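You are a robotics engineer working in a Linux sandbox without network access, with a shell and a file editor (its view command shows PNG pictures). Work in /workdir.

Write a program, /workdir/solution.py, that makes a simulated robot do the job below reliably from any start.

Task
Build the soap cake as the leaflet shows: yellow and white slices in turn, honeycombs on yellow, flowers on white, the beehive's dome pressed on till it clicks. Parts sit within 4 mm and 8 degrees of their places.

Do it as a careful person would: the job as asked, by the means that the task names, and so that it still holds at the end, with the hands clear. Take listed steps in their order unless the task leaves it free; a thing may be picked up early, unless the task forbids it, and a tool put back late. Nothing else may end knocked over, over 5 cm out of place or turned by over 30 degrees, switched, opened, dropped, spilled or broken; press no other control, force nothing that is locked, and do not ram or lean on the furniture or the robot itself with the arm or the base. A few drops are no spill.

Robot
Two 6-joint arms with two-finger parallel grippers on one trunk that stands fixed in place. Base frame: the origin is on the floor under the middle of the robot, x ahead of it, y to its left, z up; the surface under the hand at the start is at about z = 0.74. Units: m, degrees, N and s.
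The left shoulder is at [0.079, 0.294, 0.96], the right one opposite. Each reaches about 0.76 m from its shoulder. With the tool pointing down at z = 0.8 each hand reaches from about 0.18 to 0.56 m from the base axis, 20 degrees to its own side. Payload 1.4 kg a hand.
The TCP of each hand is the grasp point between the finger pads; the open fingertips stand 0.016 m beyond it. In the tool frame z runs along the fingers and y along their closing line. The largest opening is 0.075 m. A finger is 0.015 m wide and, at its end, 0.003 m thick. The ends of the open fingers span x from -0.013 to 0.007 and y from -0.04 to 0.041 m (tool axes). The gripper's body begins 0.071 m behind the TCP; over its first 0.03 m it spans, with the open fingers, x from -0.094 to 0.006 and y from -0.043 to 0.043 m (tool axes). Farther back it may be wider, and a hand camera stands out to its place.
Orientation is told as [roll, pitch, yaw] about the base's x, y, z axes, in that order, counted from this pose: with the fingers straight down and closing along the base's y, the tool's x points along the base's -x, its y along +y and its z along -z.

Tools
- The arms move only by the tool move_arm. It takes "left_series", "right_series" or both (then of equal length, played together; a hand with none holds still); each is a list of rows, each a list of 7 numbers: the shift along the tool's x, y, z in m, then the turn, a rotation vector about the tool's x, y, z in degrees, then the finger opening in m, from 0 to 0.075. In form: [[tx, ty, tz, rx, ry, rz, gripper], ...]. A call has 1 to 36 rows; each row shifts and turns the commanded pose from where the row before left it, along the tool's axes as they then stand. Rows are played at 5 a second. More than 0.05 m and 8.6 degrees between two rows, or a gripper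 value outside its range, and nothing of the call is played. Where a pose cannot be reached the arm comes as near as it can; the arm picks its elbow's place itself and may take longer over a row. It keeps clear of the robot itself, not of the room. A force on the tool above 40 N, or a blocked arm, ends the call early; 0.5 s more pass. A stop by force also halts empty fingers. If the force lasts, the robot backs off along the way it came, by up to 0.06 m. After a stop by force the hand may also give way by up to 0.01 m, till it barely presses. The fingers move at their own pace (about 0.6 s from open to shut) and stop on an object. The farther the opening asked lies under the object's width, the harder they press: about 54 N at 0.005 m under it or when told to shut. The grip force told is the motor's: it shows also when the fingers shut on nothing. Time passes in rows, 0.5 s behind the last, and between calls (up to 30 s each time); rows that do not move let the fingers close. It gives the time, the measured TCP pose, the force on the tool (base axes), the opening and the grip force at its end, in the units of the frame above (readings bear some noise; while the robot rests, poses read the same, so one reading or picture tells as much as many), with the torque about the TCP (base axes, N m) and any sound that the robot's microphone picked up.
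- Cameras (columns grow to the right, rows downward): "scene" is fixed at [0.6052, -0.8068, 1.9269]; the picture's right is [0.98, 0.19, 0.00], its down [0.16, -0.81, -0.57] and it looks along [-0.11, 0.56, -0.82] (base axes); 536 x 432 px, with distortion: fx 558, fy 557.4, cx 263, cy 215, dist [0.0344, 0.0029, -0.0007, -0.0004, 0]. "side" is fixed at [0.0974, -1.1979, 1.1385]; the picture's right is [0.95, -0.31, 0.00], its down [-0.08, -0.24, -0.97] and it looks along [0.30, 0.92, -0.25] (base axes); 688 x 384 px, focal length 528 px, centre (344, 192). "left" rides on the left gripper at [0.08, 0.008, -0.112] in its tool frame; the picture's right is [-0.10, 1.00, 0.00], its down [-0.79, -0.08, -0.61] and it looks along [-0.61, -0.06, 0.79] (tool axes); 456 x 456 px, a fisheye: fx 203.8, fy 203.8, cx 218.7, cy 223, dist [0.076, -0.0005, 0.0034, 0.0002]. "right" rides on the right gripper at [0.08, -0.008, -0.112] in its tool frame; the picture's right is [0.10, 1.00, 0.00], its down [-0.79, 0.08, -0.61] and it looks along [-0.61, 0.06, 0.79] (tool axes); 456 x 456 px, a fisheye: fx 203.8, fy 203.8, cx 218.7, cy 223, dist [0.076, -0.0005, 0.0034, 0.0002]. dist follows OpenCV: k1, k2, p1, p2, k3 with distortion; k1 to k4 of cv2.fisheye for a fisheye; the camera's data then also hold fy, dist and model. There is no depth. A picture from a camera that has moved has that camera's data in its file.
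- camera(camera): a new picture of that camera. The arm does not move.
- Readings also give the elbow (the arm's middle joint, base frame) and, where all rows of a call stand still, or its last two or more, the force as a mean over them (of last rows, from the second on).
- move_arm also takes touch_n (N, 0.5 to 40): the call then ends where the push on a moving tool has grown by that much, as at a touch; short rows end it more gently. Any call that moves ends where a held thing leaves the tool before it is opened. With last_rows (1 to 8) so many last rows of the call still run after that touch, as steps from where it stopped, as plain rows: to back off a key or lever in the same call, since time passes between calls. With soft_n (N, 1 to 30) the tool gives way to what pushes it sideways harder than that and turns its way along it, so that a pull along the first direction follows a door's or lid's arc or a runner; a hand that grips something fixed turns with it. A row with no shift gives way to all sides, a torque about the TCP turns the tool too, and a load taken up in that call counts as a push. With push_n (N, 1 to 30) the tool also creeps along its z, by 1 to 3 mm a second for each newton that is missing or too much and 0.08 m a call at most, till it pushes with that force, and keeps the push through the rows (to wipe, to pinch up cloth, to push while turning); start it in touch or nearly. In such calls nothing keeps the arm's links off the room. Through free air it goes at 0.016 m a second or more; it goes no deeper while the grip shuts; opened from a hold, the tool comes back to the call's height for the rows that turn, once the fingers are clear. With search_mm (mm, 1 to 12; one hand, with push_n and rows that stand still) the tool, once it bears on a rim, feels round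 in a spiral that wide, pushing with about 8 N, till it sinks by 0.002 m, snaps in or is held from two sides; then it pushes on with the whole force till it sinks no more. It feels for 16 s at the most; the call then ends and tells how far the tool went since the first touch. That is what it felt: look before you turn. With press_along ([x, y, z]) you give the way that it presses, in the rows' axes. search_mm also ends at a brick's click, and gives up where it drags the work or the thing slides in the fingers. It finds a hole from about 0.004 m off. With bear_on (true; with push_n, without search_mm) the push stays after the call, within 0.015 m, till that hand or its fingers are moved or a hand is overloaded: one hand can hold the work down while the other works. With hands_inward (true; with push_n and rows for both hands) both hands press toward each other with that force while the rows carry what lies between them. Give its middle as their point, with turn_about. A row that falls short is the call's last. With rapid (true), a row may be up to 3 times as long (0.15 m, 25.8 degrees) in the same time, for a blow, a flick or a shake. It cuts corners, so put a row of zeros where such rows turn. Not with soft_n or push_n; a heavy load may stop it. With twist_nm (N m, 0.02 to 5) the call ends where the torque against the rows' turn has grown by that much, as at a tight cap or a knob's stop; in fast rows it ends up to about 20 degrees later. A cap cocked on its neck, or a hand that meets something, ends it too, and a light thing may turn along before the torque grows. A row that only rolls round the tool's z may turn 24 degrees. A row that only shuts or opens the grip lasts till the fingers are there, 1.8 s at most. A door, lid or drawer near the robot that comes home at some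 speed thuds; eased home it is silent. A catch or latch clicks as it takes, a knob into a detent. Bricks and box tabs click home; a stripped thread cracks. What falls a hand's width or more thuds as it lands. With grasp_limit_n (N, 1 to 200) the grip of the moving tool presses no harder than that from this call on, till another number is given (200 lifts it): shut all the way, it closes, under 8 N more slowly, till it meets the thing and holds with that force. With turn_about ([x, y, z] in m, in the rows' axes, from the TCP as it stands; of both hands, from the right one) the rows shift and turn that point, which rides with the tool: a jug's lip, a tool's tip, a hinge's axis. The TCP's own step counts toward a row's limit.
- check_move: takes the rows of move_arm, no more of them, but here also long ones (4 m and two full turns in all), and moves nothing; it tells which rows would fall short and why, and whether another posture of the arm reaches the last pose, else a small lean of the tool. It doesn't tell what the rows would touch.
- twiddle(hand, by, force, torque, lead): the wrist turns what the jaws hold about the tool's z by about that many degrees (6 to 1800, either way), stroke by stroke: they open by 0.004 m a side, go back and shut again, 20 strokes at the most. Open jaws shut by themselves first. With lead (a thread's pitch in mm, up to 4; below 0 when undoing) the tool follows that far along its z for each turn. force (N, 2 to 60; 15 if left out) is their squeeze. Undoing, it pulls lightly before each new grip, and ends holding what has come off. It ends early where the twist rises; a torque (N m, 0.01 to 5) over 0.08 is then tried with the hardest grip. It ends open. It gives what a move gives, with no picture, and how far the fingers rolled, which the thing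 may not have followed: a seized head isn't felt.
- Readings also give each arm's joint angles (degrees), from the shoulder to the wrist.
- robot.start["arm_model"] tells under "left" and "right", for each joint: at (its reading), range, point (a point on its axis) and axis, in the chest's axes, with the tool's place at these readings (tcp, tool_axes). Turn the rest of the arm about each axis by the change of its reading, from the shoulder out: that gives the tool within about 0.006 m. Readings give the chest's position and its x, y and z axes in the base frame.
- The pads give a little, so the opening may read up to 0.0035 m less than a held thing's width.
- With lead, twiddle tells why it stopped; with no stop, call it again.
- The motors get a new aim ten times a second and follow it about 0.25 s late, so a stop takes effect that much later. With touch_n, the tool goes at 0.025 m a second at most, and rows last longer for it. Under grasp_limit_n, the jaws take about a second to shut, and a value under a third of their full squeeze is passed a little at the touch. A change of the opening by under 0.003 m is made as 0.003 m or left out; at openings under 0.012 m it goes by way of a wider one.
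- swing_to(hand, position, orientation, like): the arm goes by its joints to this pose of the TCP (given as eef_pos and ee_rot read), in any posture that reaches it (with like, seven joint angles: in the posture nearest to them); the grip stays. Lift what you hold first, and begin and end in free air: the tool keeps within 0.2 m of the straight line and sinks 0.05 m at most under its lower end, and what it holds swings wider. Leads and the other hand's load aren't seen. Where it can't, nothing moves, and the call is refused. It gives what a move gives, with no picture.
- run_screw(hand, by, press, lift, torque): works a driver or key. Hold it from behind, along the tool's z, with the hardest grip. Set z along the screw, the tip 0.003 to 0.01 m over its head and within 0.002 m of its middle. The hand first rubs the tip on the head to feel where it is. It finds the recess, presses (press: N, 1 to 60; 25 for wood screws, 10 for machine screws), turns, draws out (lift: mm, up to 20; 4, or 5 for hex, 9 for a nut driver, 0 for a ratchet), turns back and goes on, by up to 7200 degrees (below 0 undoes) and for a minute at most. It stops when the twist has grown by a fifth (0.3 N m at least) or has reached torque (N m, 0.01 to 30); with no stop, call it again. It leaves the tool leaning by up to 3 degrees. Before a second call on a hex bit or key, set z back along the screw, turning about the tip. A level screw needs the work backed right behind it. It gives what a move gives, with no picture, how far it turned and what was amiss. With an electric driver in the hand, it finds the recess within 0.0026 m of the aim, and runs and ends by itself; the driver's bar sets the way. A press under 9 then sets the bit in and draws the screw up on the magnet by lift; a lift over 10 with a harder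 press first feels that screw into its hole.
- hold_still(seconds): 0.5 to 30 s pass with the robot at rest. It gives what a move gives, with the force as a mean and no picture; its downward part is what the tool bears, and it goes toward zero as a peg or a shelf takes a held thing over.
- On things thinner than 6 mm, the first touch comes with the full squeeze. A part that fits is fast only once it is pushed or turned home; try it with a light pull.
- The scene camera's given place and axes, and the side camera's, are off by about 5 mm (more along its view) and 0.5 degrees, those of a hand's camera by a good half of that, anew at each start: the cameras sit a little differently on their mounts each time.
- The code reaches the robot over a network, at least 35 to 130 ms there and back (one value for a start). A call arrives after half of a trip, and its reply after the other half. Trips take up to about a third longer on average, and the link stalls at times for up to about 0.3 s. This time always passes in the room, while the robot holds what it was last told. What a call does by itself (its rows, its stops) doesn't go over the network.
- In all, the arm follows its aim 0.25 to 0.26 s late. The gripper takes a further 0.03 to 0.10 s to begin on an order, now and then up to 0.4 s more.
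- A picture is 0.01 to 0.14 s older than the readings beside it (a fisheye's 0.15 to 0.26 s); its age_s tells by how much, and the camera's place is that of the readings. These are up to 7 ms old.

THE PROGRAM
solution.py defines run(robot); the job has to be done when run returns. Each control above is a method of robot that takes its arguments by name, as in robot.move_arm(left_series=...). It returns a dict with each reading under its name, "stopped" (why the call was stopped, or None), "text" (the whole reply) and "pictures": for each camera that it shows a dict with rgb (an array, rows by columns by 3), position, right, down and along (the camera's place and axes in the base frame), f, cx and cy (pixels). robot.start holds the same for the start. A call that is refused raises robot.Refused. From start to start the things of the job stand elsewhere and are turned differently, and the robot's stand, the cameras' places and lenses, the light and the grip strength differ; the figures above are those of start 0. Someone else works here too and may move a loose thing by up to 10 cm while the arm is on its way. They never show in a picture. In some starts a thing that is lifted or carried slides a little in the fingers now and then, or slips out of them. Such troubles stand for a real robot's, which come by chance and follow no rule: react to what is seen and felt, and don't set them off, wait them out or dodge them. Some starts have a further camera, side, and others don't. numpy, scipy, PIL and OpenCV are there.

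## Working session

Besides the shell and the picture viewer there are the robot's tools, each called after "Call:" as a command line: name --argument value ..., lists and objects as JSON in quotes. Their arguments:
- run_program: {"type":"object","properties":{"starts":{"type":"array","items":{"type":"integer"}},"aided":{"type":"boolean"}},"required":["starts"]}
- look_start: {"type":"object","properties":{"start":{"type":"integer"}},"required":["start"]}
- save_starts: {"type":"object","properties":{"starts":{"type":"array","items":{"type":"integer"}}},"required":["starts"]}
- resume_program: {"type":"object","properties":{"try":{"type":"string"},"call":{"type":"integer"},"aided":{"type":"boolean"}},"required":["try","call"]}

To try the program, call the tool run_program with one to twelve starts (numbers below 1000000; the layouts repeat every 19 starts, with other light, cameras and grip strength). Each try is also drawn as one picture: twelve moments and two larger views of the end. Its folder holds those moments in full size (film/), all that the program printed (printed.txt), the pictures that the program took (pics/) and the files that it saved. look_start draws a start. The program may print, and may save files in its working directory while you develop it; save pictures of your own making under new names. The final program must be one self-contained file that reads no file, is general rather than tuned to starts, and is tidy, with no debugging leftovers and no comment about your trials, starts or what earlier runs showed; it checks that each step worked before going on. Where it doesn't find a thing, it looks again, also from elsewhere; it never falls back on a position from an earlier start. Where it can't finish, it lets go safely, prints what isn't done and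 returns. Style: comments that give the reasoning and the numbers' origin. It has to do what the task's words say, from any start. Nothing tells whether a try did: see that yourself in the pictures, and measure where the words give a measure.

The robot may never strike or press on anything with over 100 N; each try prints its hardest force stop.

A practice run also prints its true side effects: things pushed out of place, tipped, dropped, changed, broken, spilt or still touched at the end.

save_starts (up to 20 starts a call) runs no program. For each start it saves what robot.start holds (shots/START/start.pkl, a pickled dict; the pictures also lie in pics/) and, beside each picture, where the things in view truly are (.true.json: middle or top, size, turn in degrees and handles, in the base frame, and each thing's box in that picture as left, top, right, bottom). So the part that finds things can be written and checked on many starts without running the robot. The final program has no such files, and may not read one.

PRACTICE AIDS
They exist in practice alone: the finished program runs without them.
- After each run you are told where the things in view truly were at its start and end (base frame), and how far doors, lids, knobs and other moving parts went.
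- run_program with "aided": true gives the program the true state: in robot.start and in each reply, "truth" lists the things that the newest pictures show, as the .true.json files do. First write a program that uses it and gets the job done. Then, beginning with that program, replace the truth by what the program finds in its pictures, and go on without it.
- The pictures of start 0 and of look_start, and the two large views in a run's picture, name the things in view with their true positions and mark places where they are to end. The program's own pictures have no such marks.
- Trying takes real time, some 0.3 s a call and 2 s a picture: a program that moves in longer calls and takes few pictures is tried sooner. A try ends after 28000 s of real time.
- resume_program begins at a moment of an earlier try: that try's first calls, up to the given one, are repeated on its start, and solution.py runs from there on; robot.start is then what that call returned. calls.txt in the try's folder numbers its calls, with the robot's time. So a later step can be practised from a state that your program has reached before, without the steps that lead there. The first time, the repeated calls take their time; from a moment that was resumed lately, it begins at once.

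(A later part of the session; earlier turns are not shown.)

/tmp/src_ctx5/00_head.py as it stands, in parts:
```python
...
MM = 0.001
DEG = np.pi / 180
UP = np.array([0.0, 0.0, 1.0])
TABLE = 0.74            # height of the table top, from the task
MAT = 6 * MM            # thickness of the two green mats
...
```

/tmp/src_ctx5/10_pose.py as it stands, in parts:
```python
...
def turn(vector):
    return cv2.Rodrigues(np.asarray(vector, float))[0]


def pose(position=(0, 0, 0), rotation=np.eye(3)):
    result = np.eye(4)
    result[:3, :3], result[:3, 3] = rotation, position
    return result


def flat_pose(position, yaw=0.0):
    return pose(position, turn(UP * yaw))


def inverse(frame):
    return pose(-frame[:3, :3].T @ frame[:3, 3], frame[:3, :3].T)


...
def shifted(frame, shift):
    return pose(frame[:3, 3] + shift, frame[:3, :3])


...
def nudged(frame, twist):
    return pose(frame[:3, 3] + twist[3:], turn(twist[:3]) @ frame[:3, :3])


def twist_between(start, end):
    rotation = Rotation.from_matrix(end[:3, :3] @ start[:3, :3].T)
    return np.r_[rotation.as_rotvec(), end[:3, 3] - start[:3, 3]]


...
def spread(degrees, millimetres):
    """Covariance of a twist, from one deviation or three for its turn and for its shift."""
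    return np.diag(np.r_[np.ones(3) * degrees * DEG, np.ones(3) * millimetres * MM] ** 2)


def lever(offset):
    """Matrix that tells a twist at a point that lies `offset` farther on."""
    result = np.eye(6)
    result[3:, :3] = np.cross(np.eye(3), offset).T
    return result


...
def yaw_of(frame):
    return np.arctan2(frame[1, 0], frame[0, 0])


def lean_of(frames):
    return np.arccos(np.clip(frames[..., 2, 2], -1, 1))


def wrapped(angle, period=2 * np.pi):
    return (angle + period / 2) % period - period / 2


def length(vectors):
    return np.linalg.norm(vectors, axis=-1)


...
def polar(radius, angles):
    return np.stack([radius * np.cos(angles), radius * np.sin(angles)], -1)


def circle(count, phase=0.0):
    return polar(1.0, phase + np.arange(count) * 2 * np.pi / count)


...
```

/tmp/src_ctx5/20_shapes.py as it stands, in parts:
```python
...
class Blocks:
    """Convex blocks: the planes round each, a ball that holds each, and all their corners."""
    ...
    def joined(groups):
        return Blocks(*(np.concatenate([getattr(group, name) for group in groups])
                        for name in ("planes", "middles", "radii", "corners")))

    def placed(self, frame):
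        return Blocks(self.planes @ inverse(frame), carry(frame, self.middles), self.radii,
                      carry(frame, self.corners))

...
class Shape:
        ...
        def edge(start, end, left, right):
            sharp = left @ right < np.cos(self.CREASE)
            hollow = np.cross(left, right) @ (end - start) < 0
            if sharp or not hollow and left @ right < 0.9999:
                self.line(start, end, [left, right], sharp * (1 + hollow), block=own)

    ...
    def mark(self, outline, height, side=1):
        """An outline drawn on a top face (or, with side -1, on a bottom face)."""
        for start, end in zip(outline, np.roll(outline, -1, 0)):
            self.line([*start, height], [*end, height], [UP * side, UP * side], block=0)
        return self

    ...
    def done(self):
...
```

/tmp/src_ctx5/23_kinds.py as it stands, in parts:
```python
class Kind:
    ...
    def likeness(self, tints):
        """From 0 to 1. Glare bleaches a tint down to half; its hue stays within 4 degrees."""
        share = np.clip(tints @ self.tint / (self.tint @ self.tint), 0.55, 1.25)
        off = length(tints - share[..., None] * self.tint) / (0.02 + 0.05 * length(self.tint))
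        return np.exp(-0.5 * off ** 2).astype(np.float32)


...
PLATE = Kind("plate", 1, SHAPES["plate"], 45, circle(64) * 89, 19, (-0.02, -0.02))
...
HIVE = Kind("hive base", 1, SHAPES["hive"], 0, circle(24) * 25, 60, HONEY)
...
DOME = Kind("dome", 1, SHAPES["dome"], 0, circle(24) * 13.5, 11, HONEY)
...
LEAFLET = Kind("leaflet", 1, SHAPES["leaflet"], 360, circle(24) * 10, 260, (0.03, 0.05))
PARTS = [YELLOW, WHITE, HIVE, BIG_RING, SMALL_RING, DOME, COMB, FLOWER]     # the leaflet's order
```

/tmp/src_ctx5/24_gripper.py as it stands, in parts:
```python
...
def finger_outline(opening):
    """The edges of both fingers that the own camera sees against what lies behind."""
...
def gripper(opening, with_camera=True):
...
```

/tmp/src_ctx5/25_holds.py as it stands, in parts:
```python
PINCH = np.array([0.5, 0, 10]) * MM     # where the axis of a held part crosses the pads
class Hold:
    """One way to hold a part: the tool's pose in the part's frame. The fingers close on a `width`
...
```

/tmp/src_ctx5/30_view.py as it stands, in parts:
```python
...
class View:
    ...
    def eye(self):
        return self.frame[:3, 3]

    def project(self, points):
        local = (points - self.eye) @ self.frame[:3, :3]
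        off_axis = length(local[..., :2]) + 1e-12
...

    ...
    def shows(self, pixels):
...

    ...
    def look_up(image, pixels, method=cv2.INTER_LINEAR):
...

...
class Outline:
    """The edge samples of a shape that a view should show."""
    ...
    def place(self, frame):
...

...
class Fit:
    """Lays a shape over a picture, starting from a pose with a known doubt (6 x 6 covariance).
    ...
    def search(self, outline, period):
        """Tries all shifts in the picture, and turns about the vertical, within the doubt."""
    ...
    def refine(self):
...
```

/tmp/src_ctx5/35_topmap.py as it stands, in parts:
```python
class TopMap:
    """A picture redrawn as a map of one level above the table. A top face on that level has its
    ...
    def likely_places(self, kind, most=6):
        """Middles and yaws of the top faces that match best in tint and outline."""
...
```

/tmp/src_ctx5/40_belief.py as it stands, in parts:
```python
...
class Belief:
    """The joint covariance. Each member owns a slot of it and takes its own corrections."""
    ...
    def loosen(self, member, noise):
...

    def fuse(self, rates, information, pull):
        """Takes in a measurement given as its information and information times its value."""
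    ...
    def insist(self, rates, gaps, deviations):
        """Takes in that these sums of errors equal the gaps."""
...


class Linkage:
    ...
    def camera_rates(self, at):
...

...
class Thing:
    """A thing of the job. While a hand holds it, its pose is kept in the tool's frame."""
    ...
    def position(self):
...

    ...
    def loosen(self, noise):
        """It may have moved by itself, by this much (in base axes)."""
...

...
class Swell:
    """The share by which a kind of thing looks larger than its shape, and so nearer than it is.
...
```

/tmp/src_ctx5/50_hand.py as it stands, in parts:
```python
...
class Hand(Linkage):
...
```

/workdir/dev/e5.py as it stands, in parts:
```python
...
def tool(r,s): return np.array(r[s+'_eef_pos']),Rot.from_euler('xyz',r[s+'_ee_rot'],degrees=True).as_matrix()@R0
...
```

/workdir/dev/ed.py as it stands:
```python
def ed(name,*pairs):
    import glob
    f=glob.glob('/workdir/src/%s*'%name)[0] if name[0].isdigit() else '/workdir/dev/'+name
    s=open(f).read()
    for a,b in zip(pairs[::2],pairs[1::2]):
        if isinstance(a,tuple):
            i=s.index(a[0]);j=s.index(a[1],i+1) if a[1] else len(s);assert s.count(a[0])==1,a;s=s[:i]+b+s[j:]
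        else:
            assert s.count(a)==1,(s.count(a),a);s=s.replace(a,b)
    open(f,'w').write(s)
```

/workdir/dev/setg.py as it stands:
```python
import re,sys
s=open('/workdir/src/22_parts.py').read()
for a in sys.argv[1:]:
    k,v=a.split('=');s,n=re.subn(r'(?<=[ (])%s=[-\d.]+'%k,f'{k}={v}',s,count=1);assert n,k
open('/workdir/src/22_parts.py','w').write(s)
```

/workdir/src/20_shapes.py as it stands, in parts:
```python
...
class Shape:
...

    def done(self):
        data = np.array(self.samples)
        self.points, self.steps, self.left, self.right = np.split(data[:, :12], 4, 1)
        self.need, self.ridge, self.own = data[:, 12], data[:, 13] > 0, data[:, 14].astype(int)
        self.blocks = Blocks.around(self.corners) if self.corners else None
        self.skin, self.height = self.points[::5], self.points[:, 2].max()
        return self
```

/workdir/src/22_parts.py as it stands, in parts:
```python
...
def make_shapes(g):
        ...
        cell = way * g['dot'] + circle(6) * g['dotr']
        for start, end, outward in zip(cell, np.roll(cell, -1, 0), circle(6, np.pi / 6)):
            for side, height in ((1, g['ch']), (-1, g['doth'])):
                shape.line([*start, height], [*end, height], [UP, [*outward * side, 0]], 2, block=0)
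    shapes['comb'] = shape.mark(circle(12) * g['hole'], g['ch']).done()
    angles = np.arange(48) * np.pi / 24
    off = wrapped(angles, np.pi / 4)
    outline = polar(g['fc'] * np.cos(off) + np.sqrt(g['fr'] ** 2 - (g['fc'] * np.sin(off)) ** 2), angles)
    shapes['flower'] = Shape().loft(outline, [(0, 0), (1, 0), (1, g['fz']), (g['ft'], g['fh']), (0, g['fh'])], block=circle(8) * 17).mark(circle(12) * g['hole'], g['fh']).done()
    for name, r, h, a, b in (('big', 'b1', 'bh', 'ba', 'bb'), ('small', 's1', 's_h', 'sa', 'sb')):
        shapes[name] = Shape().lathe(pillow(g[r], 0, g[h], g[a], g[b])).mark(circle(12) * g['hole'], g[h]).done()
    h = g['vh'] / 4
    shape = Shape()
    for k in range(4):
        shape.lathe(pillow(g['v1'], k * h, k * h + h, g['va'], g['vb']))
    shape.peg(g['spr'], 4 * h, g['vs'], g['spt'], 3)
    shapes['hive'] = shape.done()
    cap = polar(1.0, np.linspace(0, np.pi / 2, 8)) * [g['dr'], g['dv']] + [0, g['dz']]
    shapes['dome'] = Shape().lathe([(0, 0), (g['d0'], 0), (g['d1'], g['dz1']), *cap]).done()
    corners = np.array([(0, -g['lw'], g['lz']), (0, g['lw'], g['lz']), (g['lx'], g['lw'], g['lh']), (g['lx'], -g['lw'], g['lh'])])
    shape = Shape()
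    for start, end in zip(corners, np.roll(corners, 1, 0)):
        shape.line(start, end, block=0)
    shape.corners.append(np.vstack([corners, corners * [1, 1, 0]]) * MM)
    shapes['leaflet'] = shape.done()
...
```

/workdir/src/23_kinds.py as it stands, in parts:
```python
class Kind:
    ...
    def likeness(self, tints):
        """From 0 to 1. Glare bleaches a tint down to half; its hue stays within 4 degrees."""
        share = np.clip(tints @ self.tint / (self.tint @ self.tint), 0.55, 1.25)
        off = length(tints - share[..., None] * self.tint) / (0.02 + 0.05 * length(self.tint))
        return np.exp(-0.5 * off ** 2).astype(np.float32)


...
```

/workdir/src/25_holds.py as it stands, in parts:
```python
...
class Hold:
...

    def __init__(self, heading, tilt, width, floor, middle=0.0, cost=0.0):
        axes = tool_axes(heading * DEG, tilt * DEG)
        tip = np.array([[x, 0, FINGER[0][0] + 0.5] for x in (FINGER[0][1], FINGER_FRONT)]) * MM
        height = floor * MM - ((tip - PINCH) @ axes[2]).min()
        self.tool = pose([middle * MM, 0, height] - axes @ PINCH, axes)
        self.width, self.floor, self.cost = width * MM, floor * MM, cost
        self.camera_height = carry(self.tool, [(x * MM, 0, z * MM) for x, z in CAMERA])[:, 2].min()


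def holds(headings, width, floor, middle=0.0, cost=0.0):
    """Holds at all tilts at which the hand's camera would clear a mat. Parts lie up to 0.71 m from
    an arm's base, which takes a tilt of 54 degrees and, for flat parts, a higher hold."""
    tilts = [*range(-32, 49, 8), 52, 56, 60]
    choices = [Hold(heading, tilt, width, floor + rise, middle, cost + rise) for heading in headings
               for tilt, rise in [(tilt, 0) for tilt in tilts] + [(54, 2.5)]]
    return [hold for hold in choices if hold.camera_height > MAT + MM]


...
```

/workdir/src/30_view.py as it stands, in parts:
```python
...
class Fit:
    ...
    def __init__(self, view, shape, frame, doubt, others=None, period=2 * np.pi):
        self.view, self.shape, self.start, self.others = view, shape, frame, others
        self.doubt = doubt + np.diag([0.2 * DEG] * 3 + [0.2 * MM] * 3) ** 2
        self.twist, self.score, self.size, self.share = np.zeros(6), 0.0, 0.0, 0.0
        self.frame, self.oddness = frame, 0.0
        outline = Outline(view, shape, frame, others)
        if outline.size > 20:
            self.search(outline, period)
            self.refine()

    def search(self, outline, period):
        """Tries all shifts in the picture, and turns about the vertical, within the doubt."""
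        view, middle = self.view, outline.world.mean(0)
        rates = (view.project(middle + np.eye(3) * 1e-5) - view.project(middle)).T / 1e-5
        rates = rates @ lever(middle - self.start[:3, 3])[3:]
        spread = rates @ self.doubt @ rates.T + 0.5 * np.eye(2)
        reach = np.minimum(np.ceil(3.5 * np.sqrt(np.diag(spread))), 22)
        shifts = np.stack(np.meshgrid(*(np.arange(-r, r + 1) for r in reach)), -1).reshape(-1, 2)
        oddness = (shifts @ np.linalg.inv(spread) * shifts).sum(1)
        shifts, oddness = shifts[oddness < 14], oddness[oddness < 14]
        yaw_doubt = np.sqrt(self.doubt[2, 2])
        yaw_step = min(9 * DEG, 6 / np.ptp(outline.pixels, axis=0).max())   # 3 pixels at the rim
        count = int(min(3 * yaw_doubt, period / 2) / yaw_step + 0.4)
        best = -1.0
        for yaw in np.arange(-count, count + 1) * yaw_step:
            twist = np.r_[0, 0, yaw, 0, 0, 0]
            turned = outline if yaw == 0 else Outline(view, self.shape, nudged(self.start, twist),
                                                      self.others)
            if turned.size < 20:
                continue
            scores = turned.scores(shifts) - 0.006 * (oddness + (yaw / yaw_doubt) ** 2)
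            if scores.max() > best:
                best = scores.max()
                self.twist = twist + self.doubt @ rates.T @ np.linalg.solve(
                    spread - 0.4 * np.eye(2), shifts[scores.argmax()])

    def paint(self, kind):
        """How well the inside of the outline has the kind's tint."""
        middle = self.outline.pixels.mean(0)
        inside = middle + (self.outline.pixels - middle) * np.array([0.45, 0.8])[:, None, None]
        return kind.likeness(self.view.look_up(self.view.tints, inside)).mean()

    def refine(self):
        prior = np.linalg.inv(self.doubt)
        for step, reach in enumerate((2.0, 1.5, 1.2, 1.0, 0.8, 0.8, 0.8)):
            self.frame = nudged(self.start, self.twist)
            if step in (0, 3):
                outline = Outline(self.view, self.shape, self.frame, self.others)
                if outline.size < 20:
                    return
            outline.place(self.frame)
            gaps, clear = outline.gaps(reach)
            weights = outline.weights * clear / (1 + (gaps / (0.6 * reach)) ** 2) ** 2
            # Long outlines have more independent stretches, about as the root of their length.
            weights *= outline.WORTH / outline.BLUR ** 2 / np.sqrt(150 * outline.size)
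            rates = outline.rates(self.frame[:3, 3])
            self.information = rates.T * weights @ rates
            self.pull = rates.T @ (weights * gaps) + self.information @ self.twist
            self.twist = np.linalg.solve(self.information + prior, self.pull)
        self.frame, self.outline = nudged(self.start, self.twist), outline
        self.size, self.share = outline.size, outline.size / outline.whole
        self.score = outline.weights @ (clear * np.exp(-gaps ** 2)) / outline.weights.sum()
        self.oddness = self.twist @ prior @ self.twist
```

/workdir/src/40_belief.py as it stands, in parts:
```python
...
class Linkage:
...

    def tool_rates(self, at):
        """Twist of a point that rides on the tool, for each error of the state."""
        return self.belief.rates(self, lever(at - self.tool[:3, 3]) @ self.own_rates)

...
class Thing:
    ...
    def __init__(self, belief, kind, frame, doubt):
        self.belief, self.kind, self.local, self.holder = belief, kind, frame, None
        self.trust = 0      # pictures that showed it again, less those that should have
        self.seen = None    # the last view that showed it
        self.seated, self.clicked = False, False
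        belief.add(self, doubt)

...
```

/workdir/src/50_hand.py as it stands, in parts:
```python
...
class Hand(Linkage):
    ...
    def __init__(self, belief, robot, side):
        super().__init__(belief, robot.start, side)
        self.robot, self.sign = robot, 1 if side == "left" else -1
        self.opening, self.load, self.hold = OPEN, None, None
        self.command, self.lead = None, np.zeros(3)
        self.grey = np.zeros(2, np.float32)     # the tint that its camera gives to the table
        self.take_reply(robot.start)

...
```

```bash
cd /workdir/dev && python setg.py fc=11.4 fr=4.9 ft=.91 fz=11.4 fh=13.0 dz=8.2 dv=11.9 d1=13.05 hr=17.0 ch=13.8 doth=12.75 hole=3.45 && python - <<'E'
from ed import ed
ed('20',"    def done(self):\n","    def done(self, crispness=1.0):\n        \"\"\"Blurred double edges and soft creases lower a right fit's score by `crispness`.\"\"\"\n        self.crispness = crispness\n")
ed('22',".mark(circle(12) * g['hole'], g['fh']).done()",".mark(circle(12) * g['hole'], g['fh']).done(0.8)","shapes['hive'] = shape.done()","shapes['hive'] = shape.done(0.85)")
ed('23','''        off = length(tints - share[..., None] * self.tint) / (0.02 + 0.05 * length(self.tint))
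        return np.exp(-0.5 * off ** 2).astype(np.float32)''','''        off = length(tints - share[..., None] * self.tint) / (0.02 + 0.05 * length(self.tint))
        return np.exp(-0.5 * off ** 2, dtype=np.float32)''')
ed('25',
"    def __init__(self, heading, tilt, width, floor, middle=0.0, cost=0.0):\n","    def __init__(self, heading, tilt, width, floor, middle, cost):\n",
"pose([middle * MM, 0, height] - axes @ PINCH, axes)","pose([*middle * MM, height] - axes @ PINCH, axes)",
("def holds(","    return [hold for hold"),
'''def holds(headings, width, floor, middle=0.0, cost=0.0):
    """Holds at all tilts at which the hand's camera would clear a mat. Parts lie up to 0.71 m from
    an arm's base; that takes a tilt of 54 degrees, a higher hold and at worst one that is short."""
    ways = [(tilt, 0, 0) for tilt in (*range(-32, 49, 8), 52, 56, 60)] + [(54, 2.5, 0), (54, 2.5, 4)]
    choices = [Hold(heading, tilt, width, floor + rise, [middle, 0] - polar(short, heading * DEG),
                    cost + rise + 1.5 * short)
               for heading in headings for tilt, rise, short in ways if short < width / 4]
''')
ed('30',
("    def search(self, outline, period):","    def refine(self):"),
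'''    def search(self, outline, period):
        """Tries all shifts in the picture that are within the doubt, for a row of turns about the
        vertical and then for a row of distances. A step in either moves the rim by 3 pixels."""
        view, middle = self.view, outline.world.mean(0)
        rates = (view.project(middle + np.eye(3) * 1e-5) - view.project(middle)).T / 1e-5
        rates = rates @ lever(middle - self.start[:3, 3])[3:]
        scatter = rates @ self.doubt @ rates.T + 0.5 * np.eye(2)
        reach = np.minimum(np.ceil(3.5 * np.sqrt(np.diag(scatter))), 22)
        shifts = np.stack(np.meshgrid(*(np.arange(-r, r + 1) for r in reach)), -1).reshape(-1, 2)
        oddness = (shifts @ np.linalg.inv(scatter) * shifts).sum(1)
        shifts, oddness = shifts[oddness < 14], oddness[oddness < 14]
        follows = self.doubt @ rates.T @ np.linalg.inv(scatter - 0.4 * np.eye(2))

        def tried(twist, odd):
            moved = outline if not twist.any() else Outline(
                view, self.shape, nudged(self.start, twist), self.others)
            scores = (moved.scores(shifts) if moved.size > 20 else 0) - 0.006 * (oddness + odd)
            return scores.max(), twist, odd, shifts[scores.argmax()]

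        def best_of(twist, odd, step, deviation, most):
            count = int(min(3 * deviation, most) + 0.4)
            return max((tried(twist + step * k, odd + (k / deviation) ** 2)
                        for k in range(-count, count + 1)), key=lambda entry: entry[0])

        span = np.ptp(outline.pixels, axis=0).max()
        yaw, farther = min(9 * DEG, 6 / span), np.r_[0, 0, 0, middle - view.eye] * 3 / span
        best = best_of(np.zeros(6), 0, np.eye(6)[2] * yaw, np.sqrt(self.doubt[2, 2]) / yaw,
                       period / 2 / yaw)
        deviation = (farther @ np.linalg.solve(self.doubt, farther)) ** -0.5
        if deviation > 0.2:
            best = best_of(*best[1:3], farther, deviation, 4)
        self.twist = best[1] + follows @ best[3]

    def paint(self, kind):
        """How well the inside of the outline has the kind's tint, on the whole."""
        middle = self.outline.pixels.mean(0)
        inside = middle + (self.outline.pixels - middle) * np.array([0.45, 0.8])[:, None, None]
        return kind.likeness(self.view.look_up(self.view.tints, inside).mean((0, 1)))

''',
"        self.score = outline.weights @ (clear * np.exp(-gaps ** 2)) / outline.weights.sum()\n",
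"        self.score = np.average(clear * np.exp(-gaps ** 2), weights=outline.weights)\n        self.score /= self.shape.crispness\n",
"        self.frame, self.oddness = frame, 0.0\n","        self.frame, self.oddness, self.outline = frame, 0.0, None\n")
ed('30',"A step in either moves the rim by 3 pixels.","A step moves the rim by 3 or 1.5 pixels.")
ed('40',
"    def tool_rates(self, at):",
'''    def loosen(self):
        """In some postures the rest is larger, up to a few mm at the hand."""
        noise = np.zeros(36)
        noise[self.REST] = (2 * self.REST_SIZE) ** 2
        self.belief.loosen(self, np.diag(noise))

    def tool_rates(self, at):''',
"        self.seated, self.clicked = False, False\n","        self.seated, self.clicked = False, False\n")
ed('50',"        self.command, self.lead = None, np.zeros(3)\n","        self.command, self.lead = None, np.zeros(3)\n        self.tied = False                       # has its camera seen the plate yet?\n")
E
cat > ../src/60_scene.py <<'E'
# ---------------------------------------------------------------------------------------------
# Following things in pictures
# ---------------------------------------------------------------------------------------------

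def box(*ranges):
    return np.array(list(itertools.product(*ranges)), float)


# The robot's stand overhangs the table's near edge (measured in pictures).
STAND = Blocks.around([box((-0.2, 0.164), (-0.46, 0.46), (0.795, 0.865))]
                      + [box((0, 0.13), (y - 0.06, y + 0.06), (0.86, 1.0)) for y in (-0.3, 0.3)])


class Scene:
    GOOD = 0.55     # right fits score 0.65 to 0.95, fits to the wrong edges mostly under 0.45
    SHOVE = spread([4, 4, 8], [4, 4, 3])        # how far a standing thing may get by a touch
    SLIDE = spread(5, [1.5, 1.5, 4])            # a held thing slides mainly downward

    def __init__(self, robot):
        self.belief, self.things, self.mats = Belief(), [], np.zeros((0, 3))
        self.hands = [Hand(self.belief, robot, side) for side in ("left", "right")]
        self.swells = {kind: Swell(self.belief, kind) for kind in [PLATE] + PARTS}
        self.plate, self.leaflet, self.middle = None, None, 0.0
        self.losses = []        # places from which something has gone
        self.mishaps = []       # hands, and poses in which they have failed

    def of_kind(self, kind):
        return [thing for thing in self.things if thing.kind is kind]

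    def lacking(self):
        return [kind for kind in PARTS
                if sum(thing.trust > 0 for thing in self.of_kind(kind)) < kind.count]

    def cake(self):
        return [thing for thing in self.things if thing.seated]

    def solids(self, but):
        return [STAND] + [thing.kind.shape.blocks.placed(thing.frame)
                          for thing in self.things if thing is not but]

    def screens(self, hand, but=None):
        """All that can hide something from this hand's camera."""
        return Blocks.joined(self.solids(but) + [
            gripper(round(other.width / MM), other is not hand).blocks.placed(other.tool)
            for other in self.hands])

    def obstacles(self, but=None):
        """The things, the table, and the walls behind it and to its left (measured in pictures)."""
        return Blocks.joined(self.solids(but) + [Blocks.around([
            box((0, 1), (-1, 1), (0.6, TABLE - MM)), box((0.91, 1), (-1, 1), (0.6, 1.5)),
            box((0, 1), (self.middle + 0.64, 1), (0.6, 1.5))])])

    def accept(self, fit, rates):
        """Blur and shading shift an edge by a part of a pixel, and alike in every picture. That
        bounds what one fit can tell, most of all about distance, which it takes from size."""
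        sight = fit.frame[:3, 3] - fit.view.eye
        pixel, span = length(sight) / fit.view.focal[0], np.ptp(fit.outline.pixels, axis=0).max()
        bias = block_diag(np.eye(3) * (0.4 / span) ** 2,
                          np.eye(3) * (0.15 * pixel) ** 2
                          + np.outer(sight, sight) * (0.3 / span) ** 2)
        damping = np.linalg.inv(np.eye(6) + fit.information @ bias)
        self.belief.fuse(rates, damping @ fit.information, damping @ fit.pull)

    def match_fingers(self, view):
        """The fingers show where the camera sits on the hand."""
        hand = view.hand
        rates = hand.tool_rates(hand.tool[:3, 3]) - hand.camera_rates(hand.tool[:3, 3])
        fit = Fit(view, finger_outline(round(hand.width / MM, 1)), hand.tool,
                  self.belief.doubt(rates))
        if fit.score > 0.65:
            self.accept(fit, rates)

    def fit(self, view, thing, more=0.0):
        """Fits a thing where it is expected, with some more doubt if asked; changes nothing."""
        swell, toward = self.swells[thing.kind], view.eye - thing.position
        rates = (thing.rates() - view.hand.camera_rates(thing.position)
                 + self.belief.rates(swell, np.r_[0, 0, 0, toward][:, None]))
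        fit = Fit(view, thing.kind.shape, shifted(thing.frame, toward * swell.share),
                  self.belief.doubt(rates) + more, self.screens(view.hand, thing), thing.kind.period)
        fit.rates = rates
        return fit

    def loosen_cake(self, noise):
        """The plate may have been moved, with all that sits on it."""
        ways = sum(self.belief.rates(thing, lever(thing.position - self.plate.position).T)
                   for thing in self.cake())
        self.belief.covariance += ways.T @ noise @ ways

    def unsettle(self, thing, hand):
        """A thing is seen out of place. The other things in view will tell what has moved."""
        if thing.holder:
            return thing.loosen(self.SLIDE)
        hand.loosen()
        if thing.seated:
            self.loosen_cake(spread([0, 0, 0.7], [1.5, 1.5, 0]))
        if thing is not self.plate:
            thing.loosen(self.SHOVE / 9 if thing.seated else self.SHOVE)

    def follow(self, view, thing):
        """Corrects the belief by a thing's outline; if that isn't there, looks a little around.
        Tells how much trust it loses by not being there."""
        fit = self.fit(view, thing)
        if fit.share < 0.3:
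            return 0
        if thing.holder or fit.score < 0.72 or fit.oddness > 20:
            wide = self.fit(view, thing, self.SLIDE if thing.holder else self.SHOVE)
            margin = -0.02 if fit.oddness > 20 else 0.12 if thing.seated else 0.07
            if wide.share > 0.4 and wide.score > max(fit.score + margin, 0.65):
                self.unsettle(thing, view.hand)
                fit = wide
        clear = fit.share > 0.6 and not thing.holder
        paint = 0.0 if thing is self.plate else fit.paint(thing.kind)
        if clear and not thing.seated and paint < 0.3 * max(map(fit.paint, PARTS)) - 0.03:
            return 2
        if fit.score > self.GOOD and fit.oddness < 30:
            self.accept(fit, fit.rates)
            thing.trust, thing.seen = min(thing.trust + 1, 4), view
            return 0
        if thing.holder:
            self.regain(view, thing, fit.score)
        return clear * (5 if fit.score < 0.35 and paint < 0.15 else not thing.seated)

    def regain(self, view, thing, score):
        """A knock swings a held thing about the line between the pads, maybe far."""
        before, choices = thing.local, []
        for angle in np.r_[-40:0:8, 8:41:8] * DEG:
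            thing.local = pose(PINCH, turn([0, angle, 0])) @ pose(-PINCH) @ before
            choices.append((self.fit(view, thing, self.SLIDE), thing.local))
        fit, thing.local = max(choices, key=lambda choice: choice[0].score)
        if fit.share > 0.5 and fit.score > max(score + 0.15, 0.65):
            thing.loosen(self.SLIDE)
            self.accept(fit, fit.rates)
            thing.seen = view
        else:
            thing.local = before

    def ground(self, view, thing):
        """Takes in that a loose thing stands on the table or on a mat, unless it leans on a mat's
        edge. The round dome's lean can't be seen well, so there the colours round it decide."""
        around = view.project(thing.position + np.c_[circle(16), np.zeros(16)]
                              * (thing.kind.outer + 4 * MM))
        tints = view.look_up(view.tints, around)[view.shows(around)]
        green, grey = (tints[:, 0] < -0.15).any(), (length(tints) < 0.1).any()
        height = thing.position[2] - TABLE
        if green == grey:
            gap, most_gap, most_lean = MAT * (height > MAT / 2) - height, 1.5, 3.5
        else:
            gap, most_gap, most_lean = MAT * green - height, 5, 15 if thing.kind is DOME else 5
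        if lean_of(thing.frame) < most_lean * DEG and abs(gap) < most_gap * MM:
            thing.loosen(np.diag(np.r_[lean_of(thing.frame), lean_of(thing.frame), np.zeros(4)] ** 2))
            level = flat_pose(thing.position + UP * gap, yaw_of(thing.frame))
            self.belief.insist(thing.rates()[[0, 1, 5]], twist_between(thing.frame, level)[[0, 1, 5]],
                               [0.3 * DEG, 0.3 * DEG, 0.2 * MM])

    def study(self, view):
        """Follows the known things in a picture, and looks for those that are lacking."""
        if view.hand.load is None:
            self.match_fingers(view)
        if not view.hand.tied:
            self.discover_plate(view)
        if not view.hand.tied:
            return
        near = [thing for thing in self.things
                if length(thing.position - view.eye) < 0.42 and thing is not self.leaflet]
        near.sort(key=lambda thing: (thing is not self.plate, -thing.trust,
                                     length(thing.position - view.eye)))
        doubts = [self.follow(view, thing) for thing in near]
        cake_seen = any(thing.seen is view for thing in self.cake())
        for thing, doubt in zip(near, doubts):
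            if thing.seated and not cake_seen:      # then it is the plate that has gone
                self.plate.trust = -1 if doubt else self.plate.trust
            elif thing is not self.plate:
                self.distrust(thing, doubt)
        if cake_seen:
            self.plate.trust = max(self.plate.trust, 1)
        if self.plate.trust < 0:
            self.discover_plate(view)
        if self.leaflet is None:
            self.discover_leaflet(view)
        if self.leaflet and self.lacking():
            self.admit(view, self.candidates(view, self.lacking(), TABLE + MAT / 2))
            self.note_mats(view)

    def distrust(self, thing, doubt):
        thing.trust -= doubt
        if thing.trust < 0 and not thing.holder:
            self.things.remove(thing)
            self.losses += [thing.position] * (thing.seen is not None)

    def note_mats(self, view):
        """Green places under the camera. A part is not put down across a mat's edge."""
        grid = np.mgrid[-0.2:0.2:0.01, -0.2:0.2:0.01, 0:1].reshape(3, -1).T
        grid += [*view.eye[:2].round(2), TABLE + MAT]
        pixels = view.project(grid)
        green = view.shows(pixels) & (view.look_up(view.tints, pixels)[:, 0] < -0.15)
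        self.mats = np.unique(np.vstack([self.mats, grid[green]]).round(3), axis=0)

    def candidates(self, view, kinds, floor):
        """Kinds, with a pose on this floor and its doubt, for the top faces that a picture shows."""
        screens, maps = self.screens(view.hand), {}
        for kind in kinds:
            level = floor + round(kind.top / (20 * MM)) * 20 * MM - 3 * MM
            if view.eye[2] - level < 60 * MM:
                continue
            if level not in maps:
                maps[level] = TopMap(view, level, self.middle, screens)
            for top, yaw in maps[level].likely_places(kind, 2 if kind is PLATE else 6):
                sight = (top - view.eye) / (top - view.eye)[2]
                foot = top + sight * (floor + kind.top - level) - UP * kind.top
                # Its height under the camera is in doubt, and with it its place along the sight.
                height = min(self.belief.doubt(view.hand.camera_rates(foot))[5, 5], (8 * MM) ** 2)
                doubt = spread([4, 4, {0: 0.1, 360: 8}.get(round(kind.period / DEG), 60)],
                               np.array([1, 1, 0]) * (6 if kind in (PLATE, HIVE) else 2.5))
                doubt[3:, 3:] += np.outer(sight, sight) * (height + (3 * MM) ** 2)
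                yield kind, flat_pose(foot, yaw), doubt

    def admit(self, view, candidates):
        """Makes things of the candidates that fit, the best first, where no other thing is."""
        screens, found = self.screens(view.hand), []
        for kind, frame, doubt in candidates:
            fit = Fit(view, kind.shape, frame, doubt, screens, kind.period)
            if fit.score > self.GOOD + 0.05 and fit.share > 0.7 and fit.paint(kind) > 0.4:
                found.append((fit.score * fit.paint(kind) ** 0.3, fit, kind))
        for _, fit, kind in sorted(found, key=lambda entry: -entry[0]):
            gaps = [(thing.kind, fit.frame[:3, 3] - thing.position) for thing in self.things]
            if all(length(gap[:2]) > 0.8 * (other.inner + kind.inner)
                   or gap[2] > max(other.top - 9 * MM, 8 * MM) for other, gap in gaps):
                thing = Thing(self.belief, kind, fit.start, spread([5, 5, 60], [50, 50, 3]))
                self.accept(fit, thing.rates() - view.hand.camera_rates(thing.position))
                self.things.append(thing)

    def discover_plate(self, view):
        """Till an arm has seen the plate it may be 5 cm from where it is read, so several heights
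        are tried. Once it has, a plate that shows elsewhere has been moved."""
        hand, screens = view.hand, self.screens(view.hand, self.plate)
        fits = [Fit(view, PLATE.shape, frame, doubt, screens, PLATE.period)
                for rise in ([0] if hand.tied else [0, -12, 12, -24, 24, -36, 36])
                for _, frame, doubt in self.candidates(view, [PLATE], TABLE + rise * MM)]
        fits = [fit for fit in fits if fit.score > self.GOOD + 0.05 and fit.share > 0.4]
        if not fits:
            return
        seen = max(fits, key=lambda fit: fit.score * fit.share ** 0.3).frame
        if self.plate is None:
            self.plate = Thing(self.belief, PLATE, flat_pose([*seen[:2, 3], TABLE]),
                               spread([0.02, 0.02, 30], [100, 100, 0.1]))
            self.plate.seated, self.middle = True, seen[1, 3]
            self.things.append(self.plate)
        elif hand.tied:
            self.loosen_cake(spread([0, 0, 15], [60, 60, 0]))
        # Its eight ribs look the same after each eighth of a turn.
        spin = yaw_of(self.plate.frame) - yaw_of(seen)
        seen = inverse(view.frame) @ seen @ flat_pose((0, 0, 0), spin - wrapped(spin, PLATE.period))
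        for _ in range(2):
            self.belief.insist(self.plate.rates() - hand.camera_rates(self.plate.position),
                               twist_between(self.plate.frame, view.frame @ seen),
                               [1.5 * DEG] * 3 + [3 * MM] * 3)
        hand.tied, self.plate.trust = True, 0
        self.follow(view, self.plate)

    def discover_leaflet(self, view):
        """It stands somewhere behind the plate. It matters as an obstacle, and because its
        drawings of the parts must not be taken for parts. The table is laid out about it."""
        foot, screens = self.plate.position, self.screens(view.hand)
        starts = [flat_pose(foot + [x, y, 0]) for x in np.arange(0.16, 0.31, 0.035)
                  for y in np.arange(-0.07, 0.08, 0.035)]
        outline = Outline(view, LEAFLET.shape, starts[len(starts) // 2], screens)
        if (outline.points[:, 2] < 0.01).sum() < 110 or length(foot - view.eye) > 0.4:
            return      # less than two thirds of its lower edge are in clear view
        fit = max((Fit(view, LEAFLET.shape, start, spread([0.3, 1, 2], [10, 10, 2]), screens)
                   for start in starts), key=lambda fit: fit.score * fit.size ** 0.7)
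        if fit.score > 0.5:
            self.leaflet = Thing(self.belief, LEAFLET, fit.start, spread(20, 100))
            fit.information, fit.pull = np.eye(6) * 1e6, fit.twist * 1e6
            self.accept(fit, self.leaflet.rates() - view.hand.camera_rates(self.leaflet.position))
            self.things.append(self.leaflet)
            self.middle = np.clip(foot[1], *self.leaflet.position[1] + np.array([-0.03, 0.03]))


E
```

```text
(no output)
```

```bash
cd /workdir; diff -q src /tmp/src_ctx5; grep -n "crispness\|def loosen\|tied" src/*.py | cut -c1-110; wc -l src/60_scene.py
```

```text
Files src/20_shapes.py and /tmp/src_ctx5/20_shapes.py differ
Files src/22_parts.py and /tmp/src_ctx5/22_parts.py differ
Files src/23_kinds.py and /tmp/src_ctx5/23_kinds.py differ
Files src/25_holds.py and /tmp/src_ctx5/25_holds.py differ
Files src/30_view.py and /tmp/src_ctx5/30_view.py differ
Files src/40_belief.py and /tmp/src_ctx5/40_belief.py differ
Files src/50_hand.py and /tmp/src_ctx5/50_hand.py differ
Files src/60_scene.py and /tmp/src_ctx5/60_scene.py differ
src/20_shapes.py:128:    def done(self, crispness=1.0):
src/20_shapes.py:129:        """Blurred double edges and soft creases lower a right fit's score by `crispness`
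src/20_shapes.py:130:        self.crispness = crispness
src/30_view.py:231:        self.score /= self.shape.crispness
src/40_belief.py:31:    def loosen(self, member, noise):
src/40_belief.py:106:    def loosen(self):
src/40_belief.py:163:    def loosen(self, noise):
src/50_hand.py:44:        self.tied = False                       # has its camera seen the plate yet?
src/60_scene.py:83:    def loosen_cake(self, noise):
src/60_scene.py:159:        if not view.hand.tied:
src/60_scene.py:161:        if not view.hand.tied:
src/60_scene.py:237:                for rise in ([0] if hand.tied else [0, -12, 12, -24, 24, -36, 36])
src/60_scene.py:248:        elif hand.tied:
src/60_scene.py:257:        hand.tied, self.plate.trust = True, 0
278 src/60_scene.py
```

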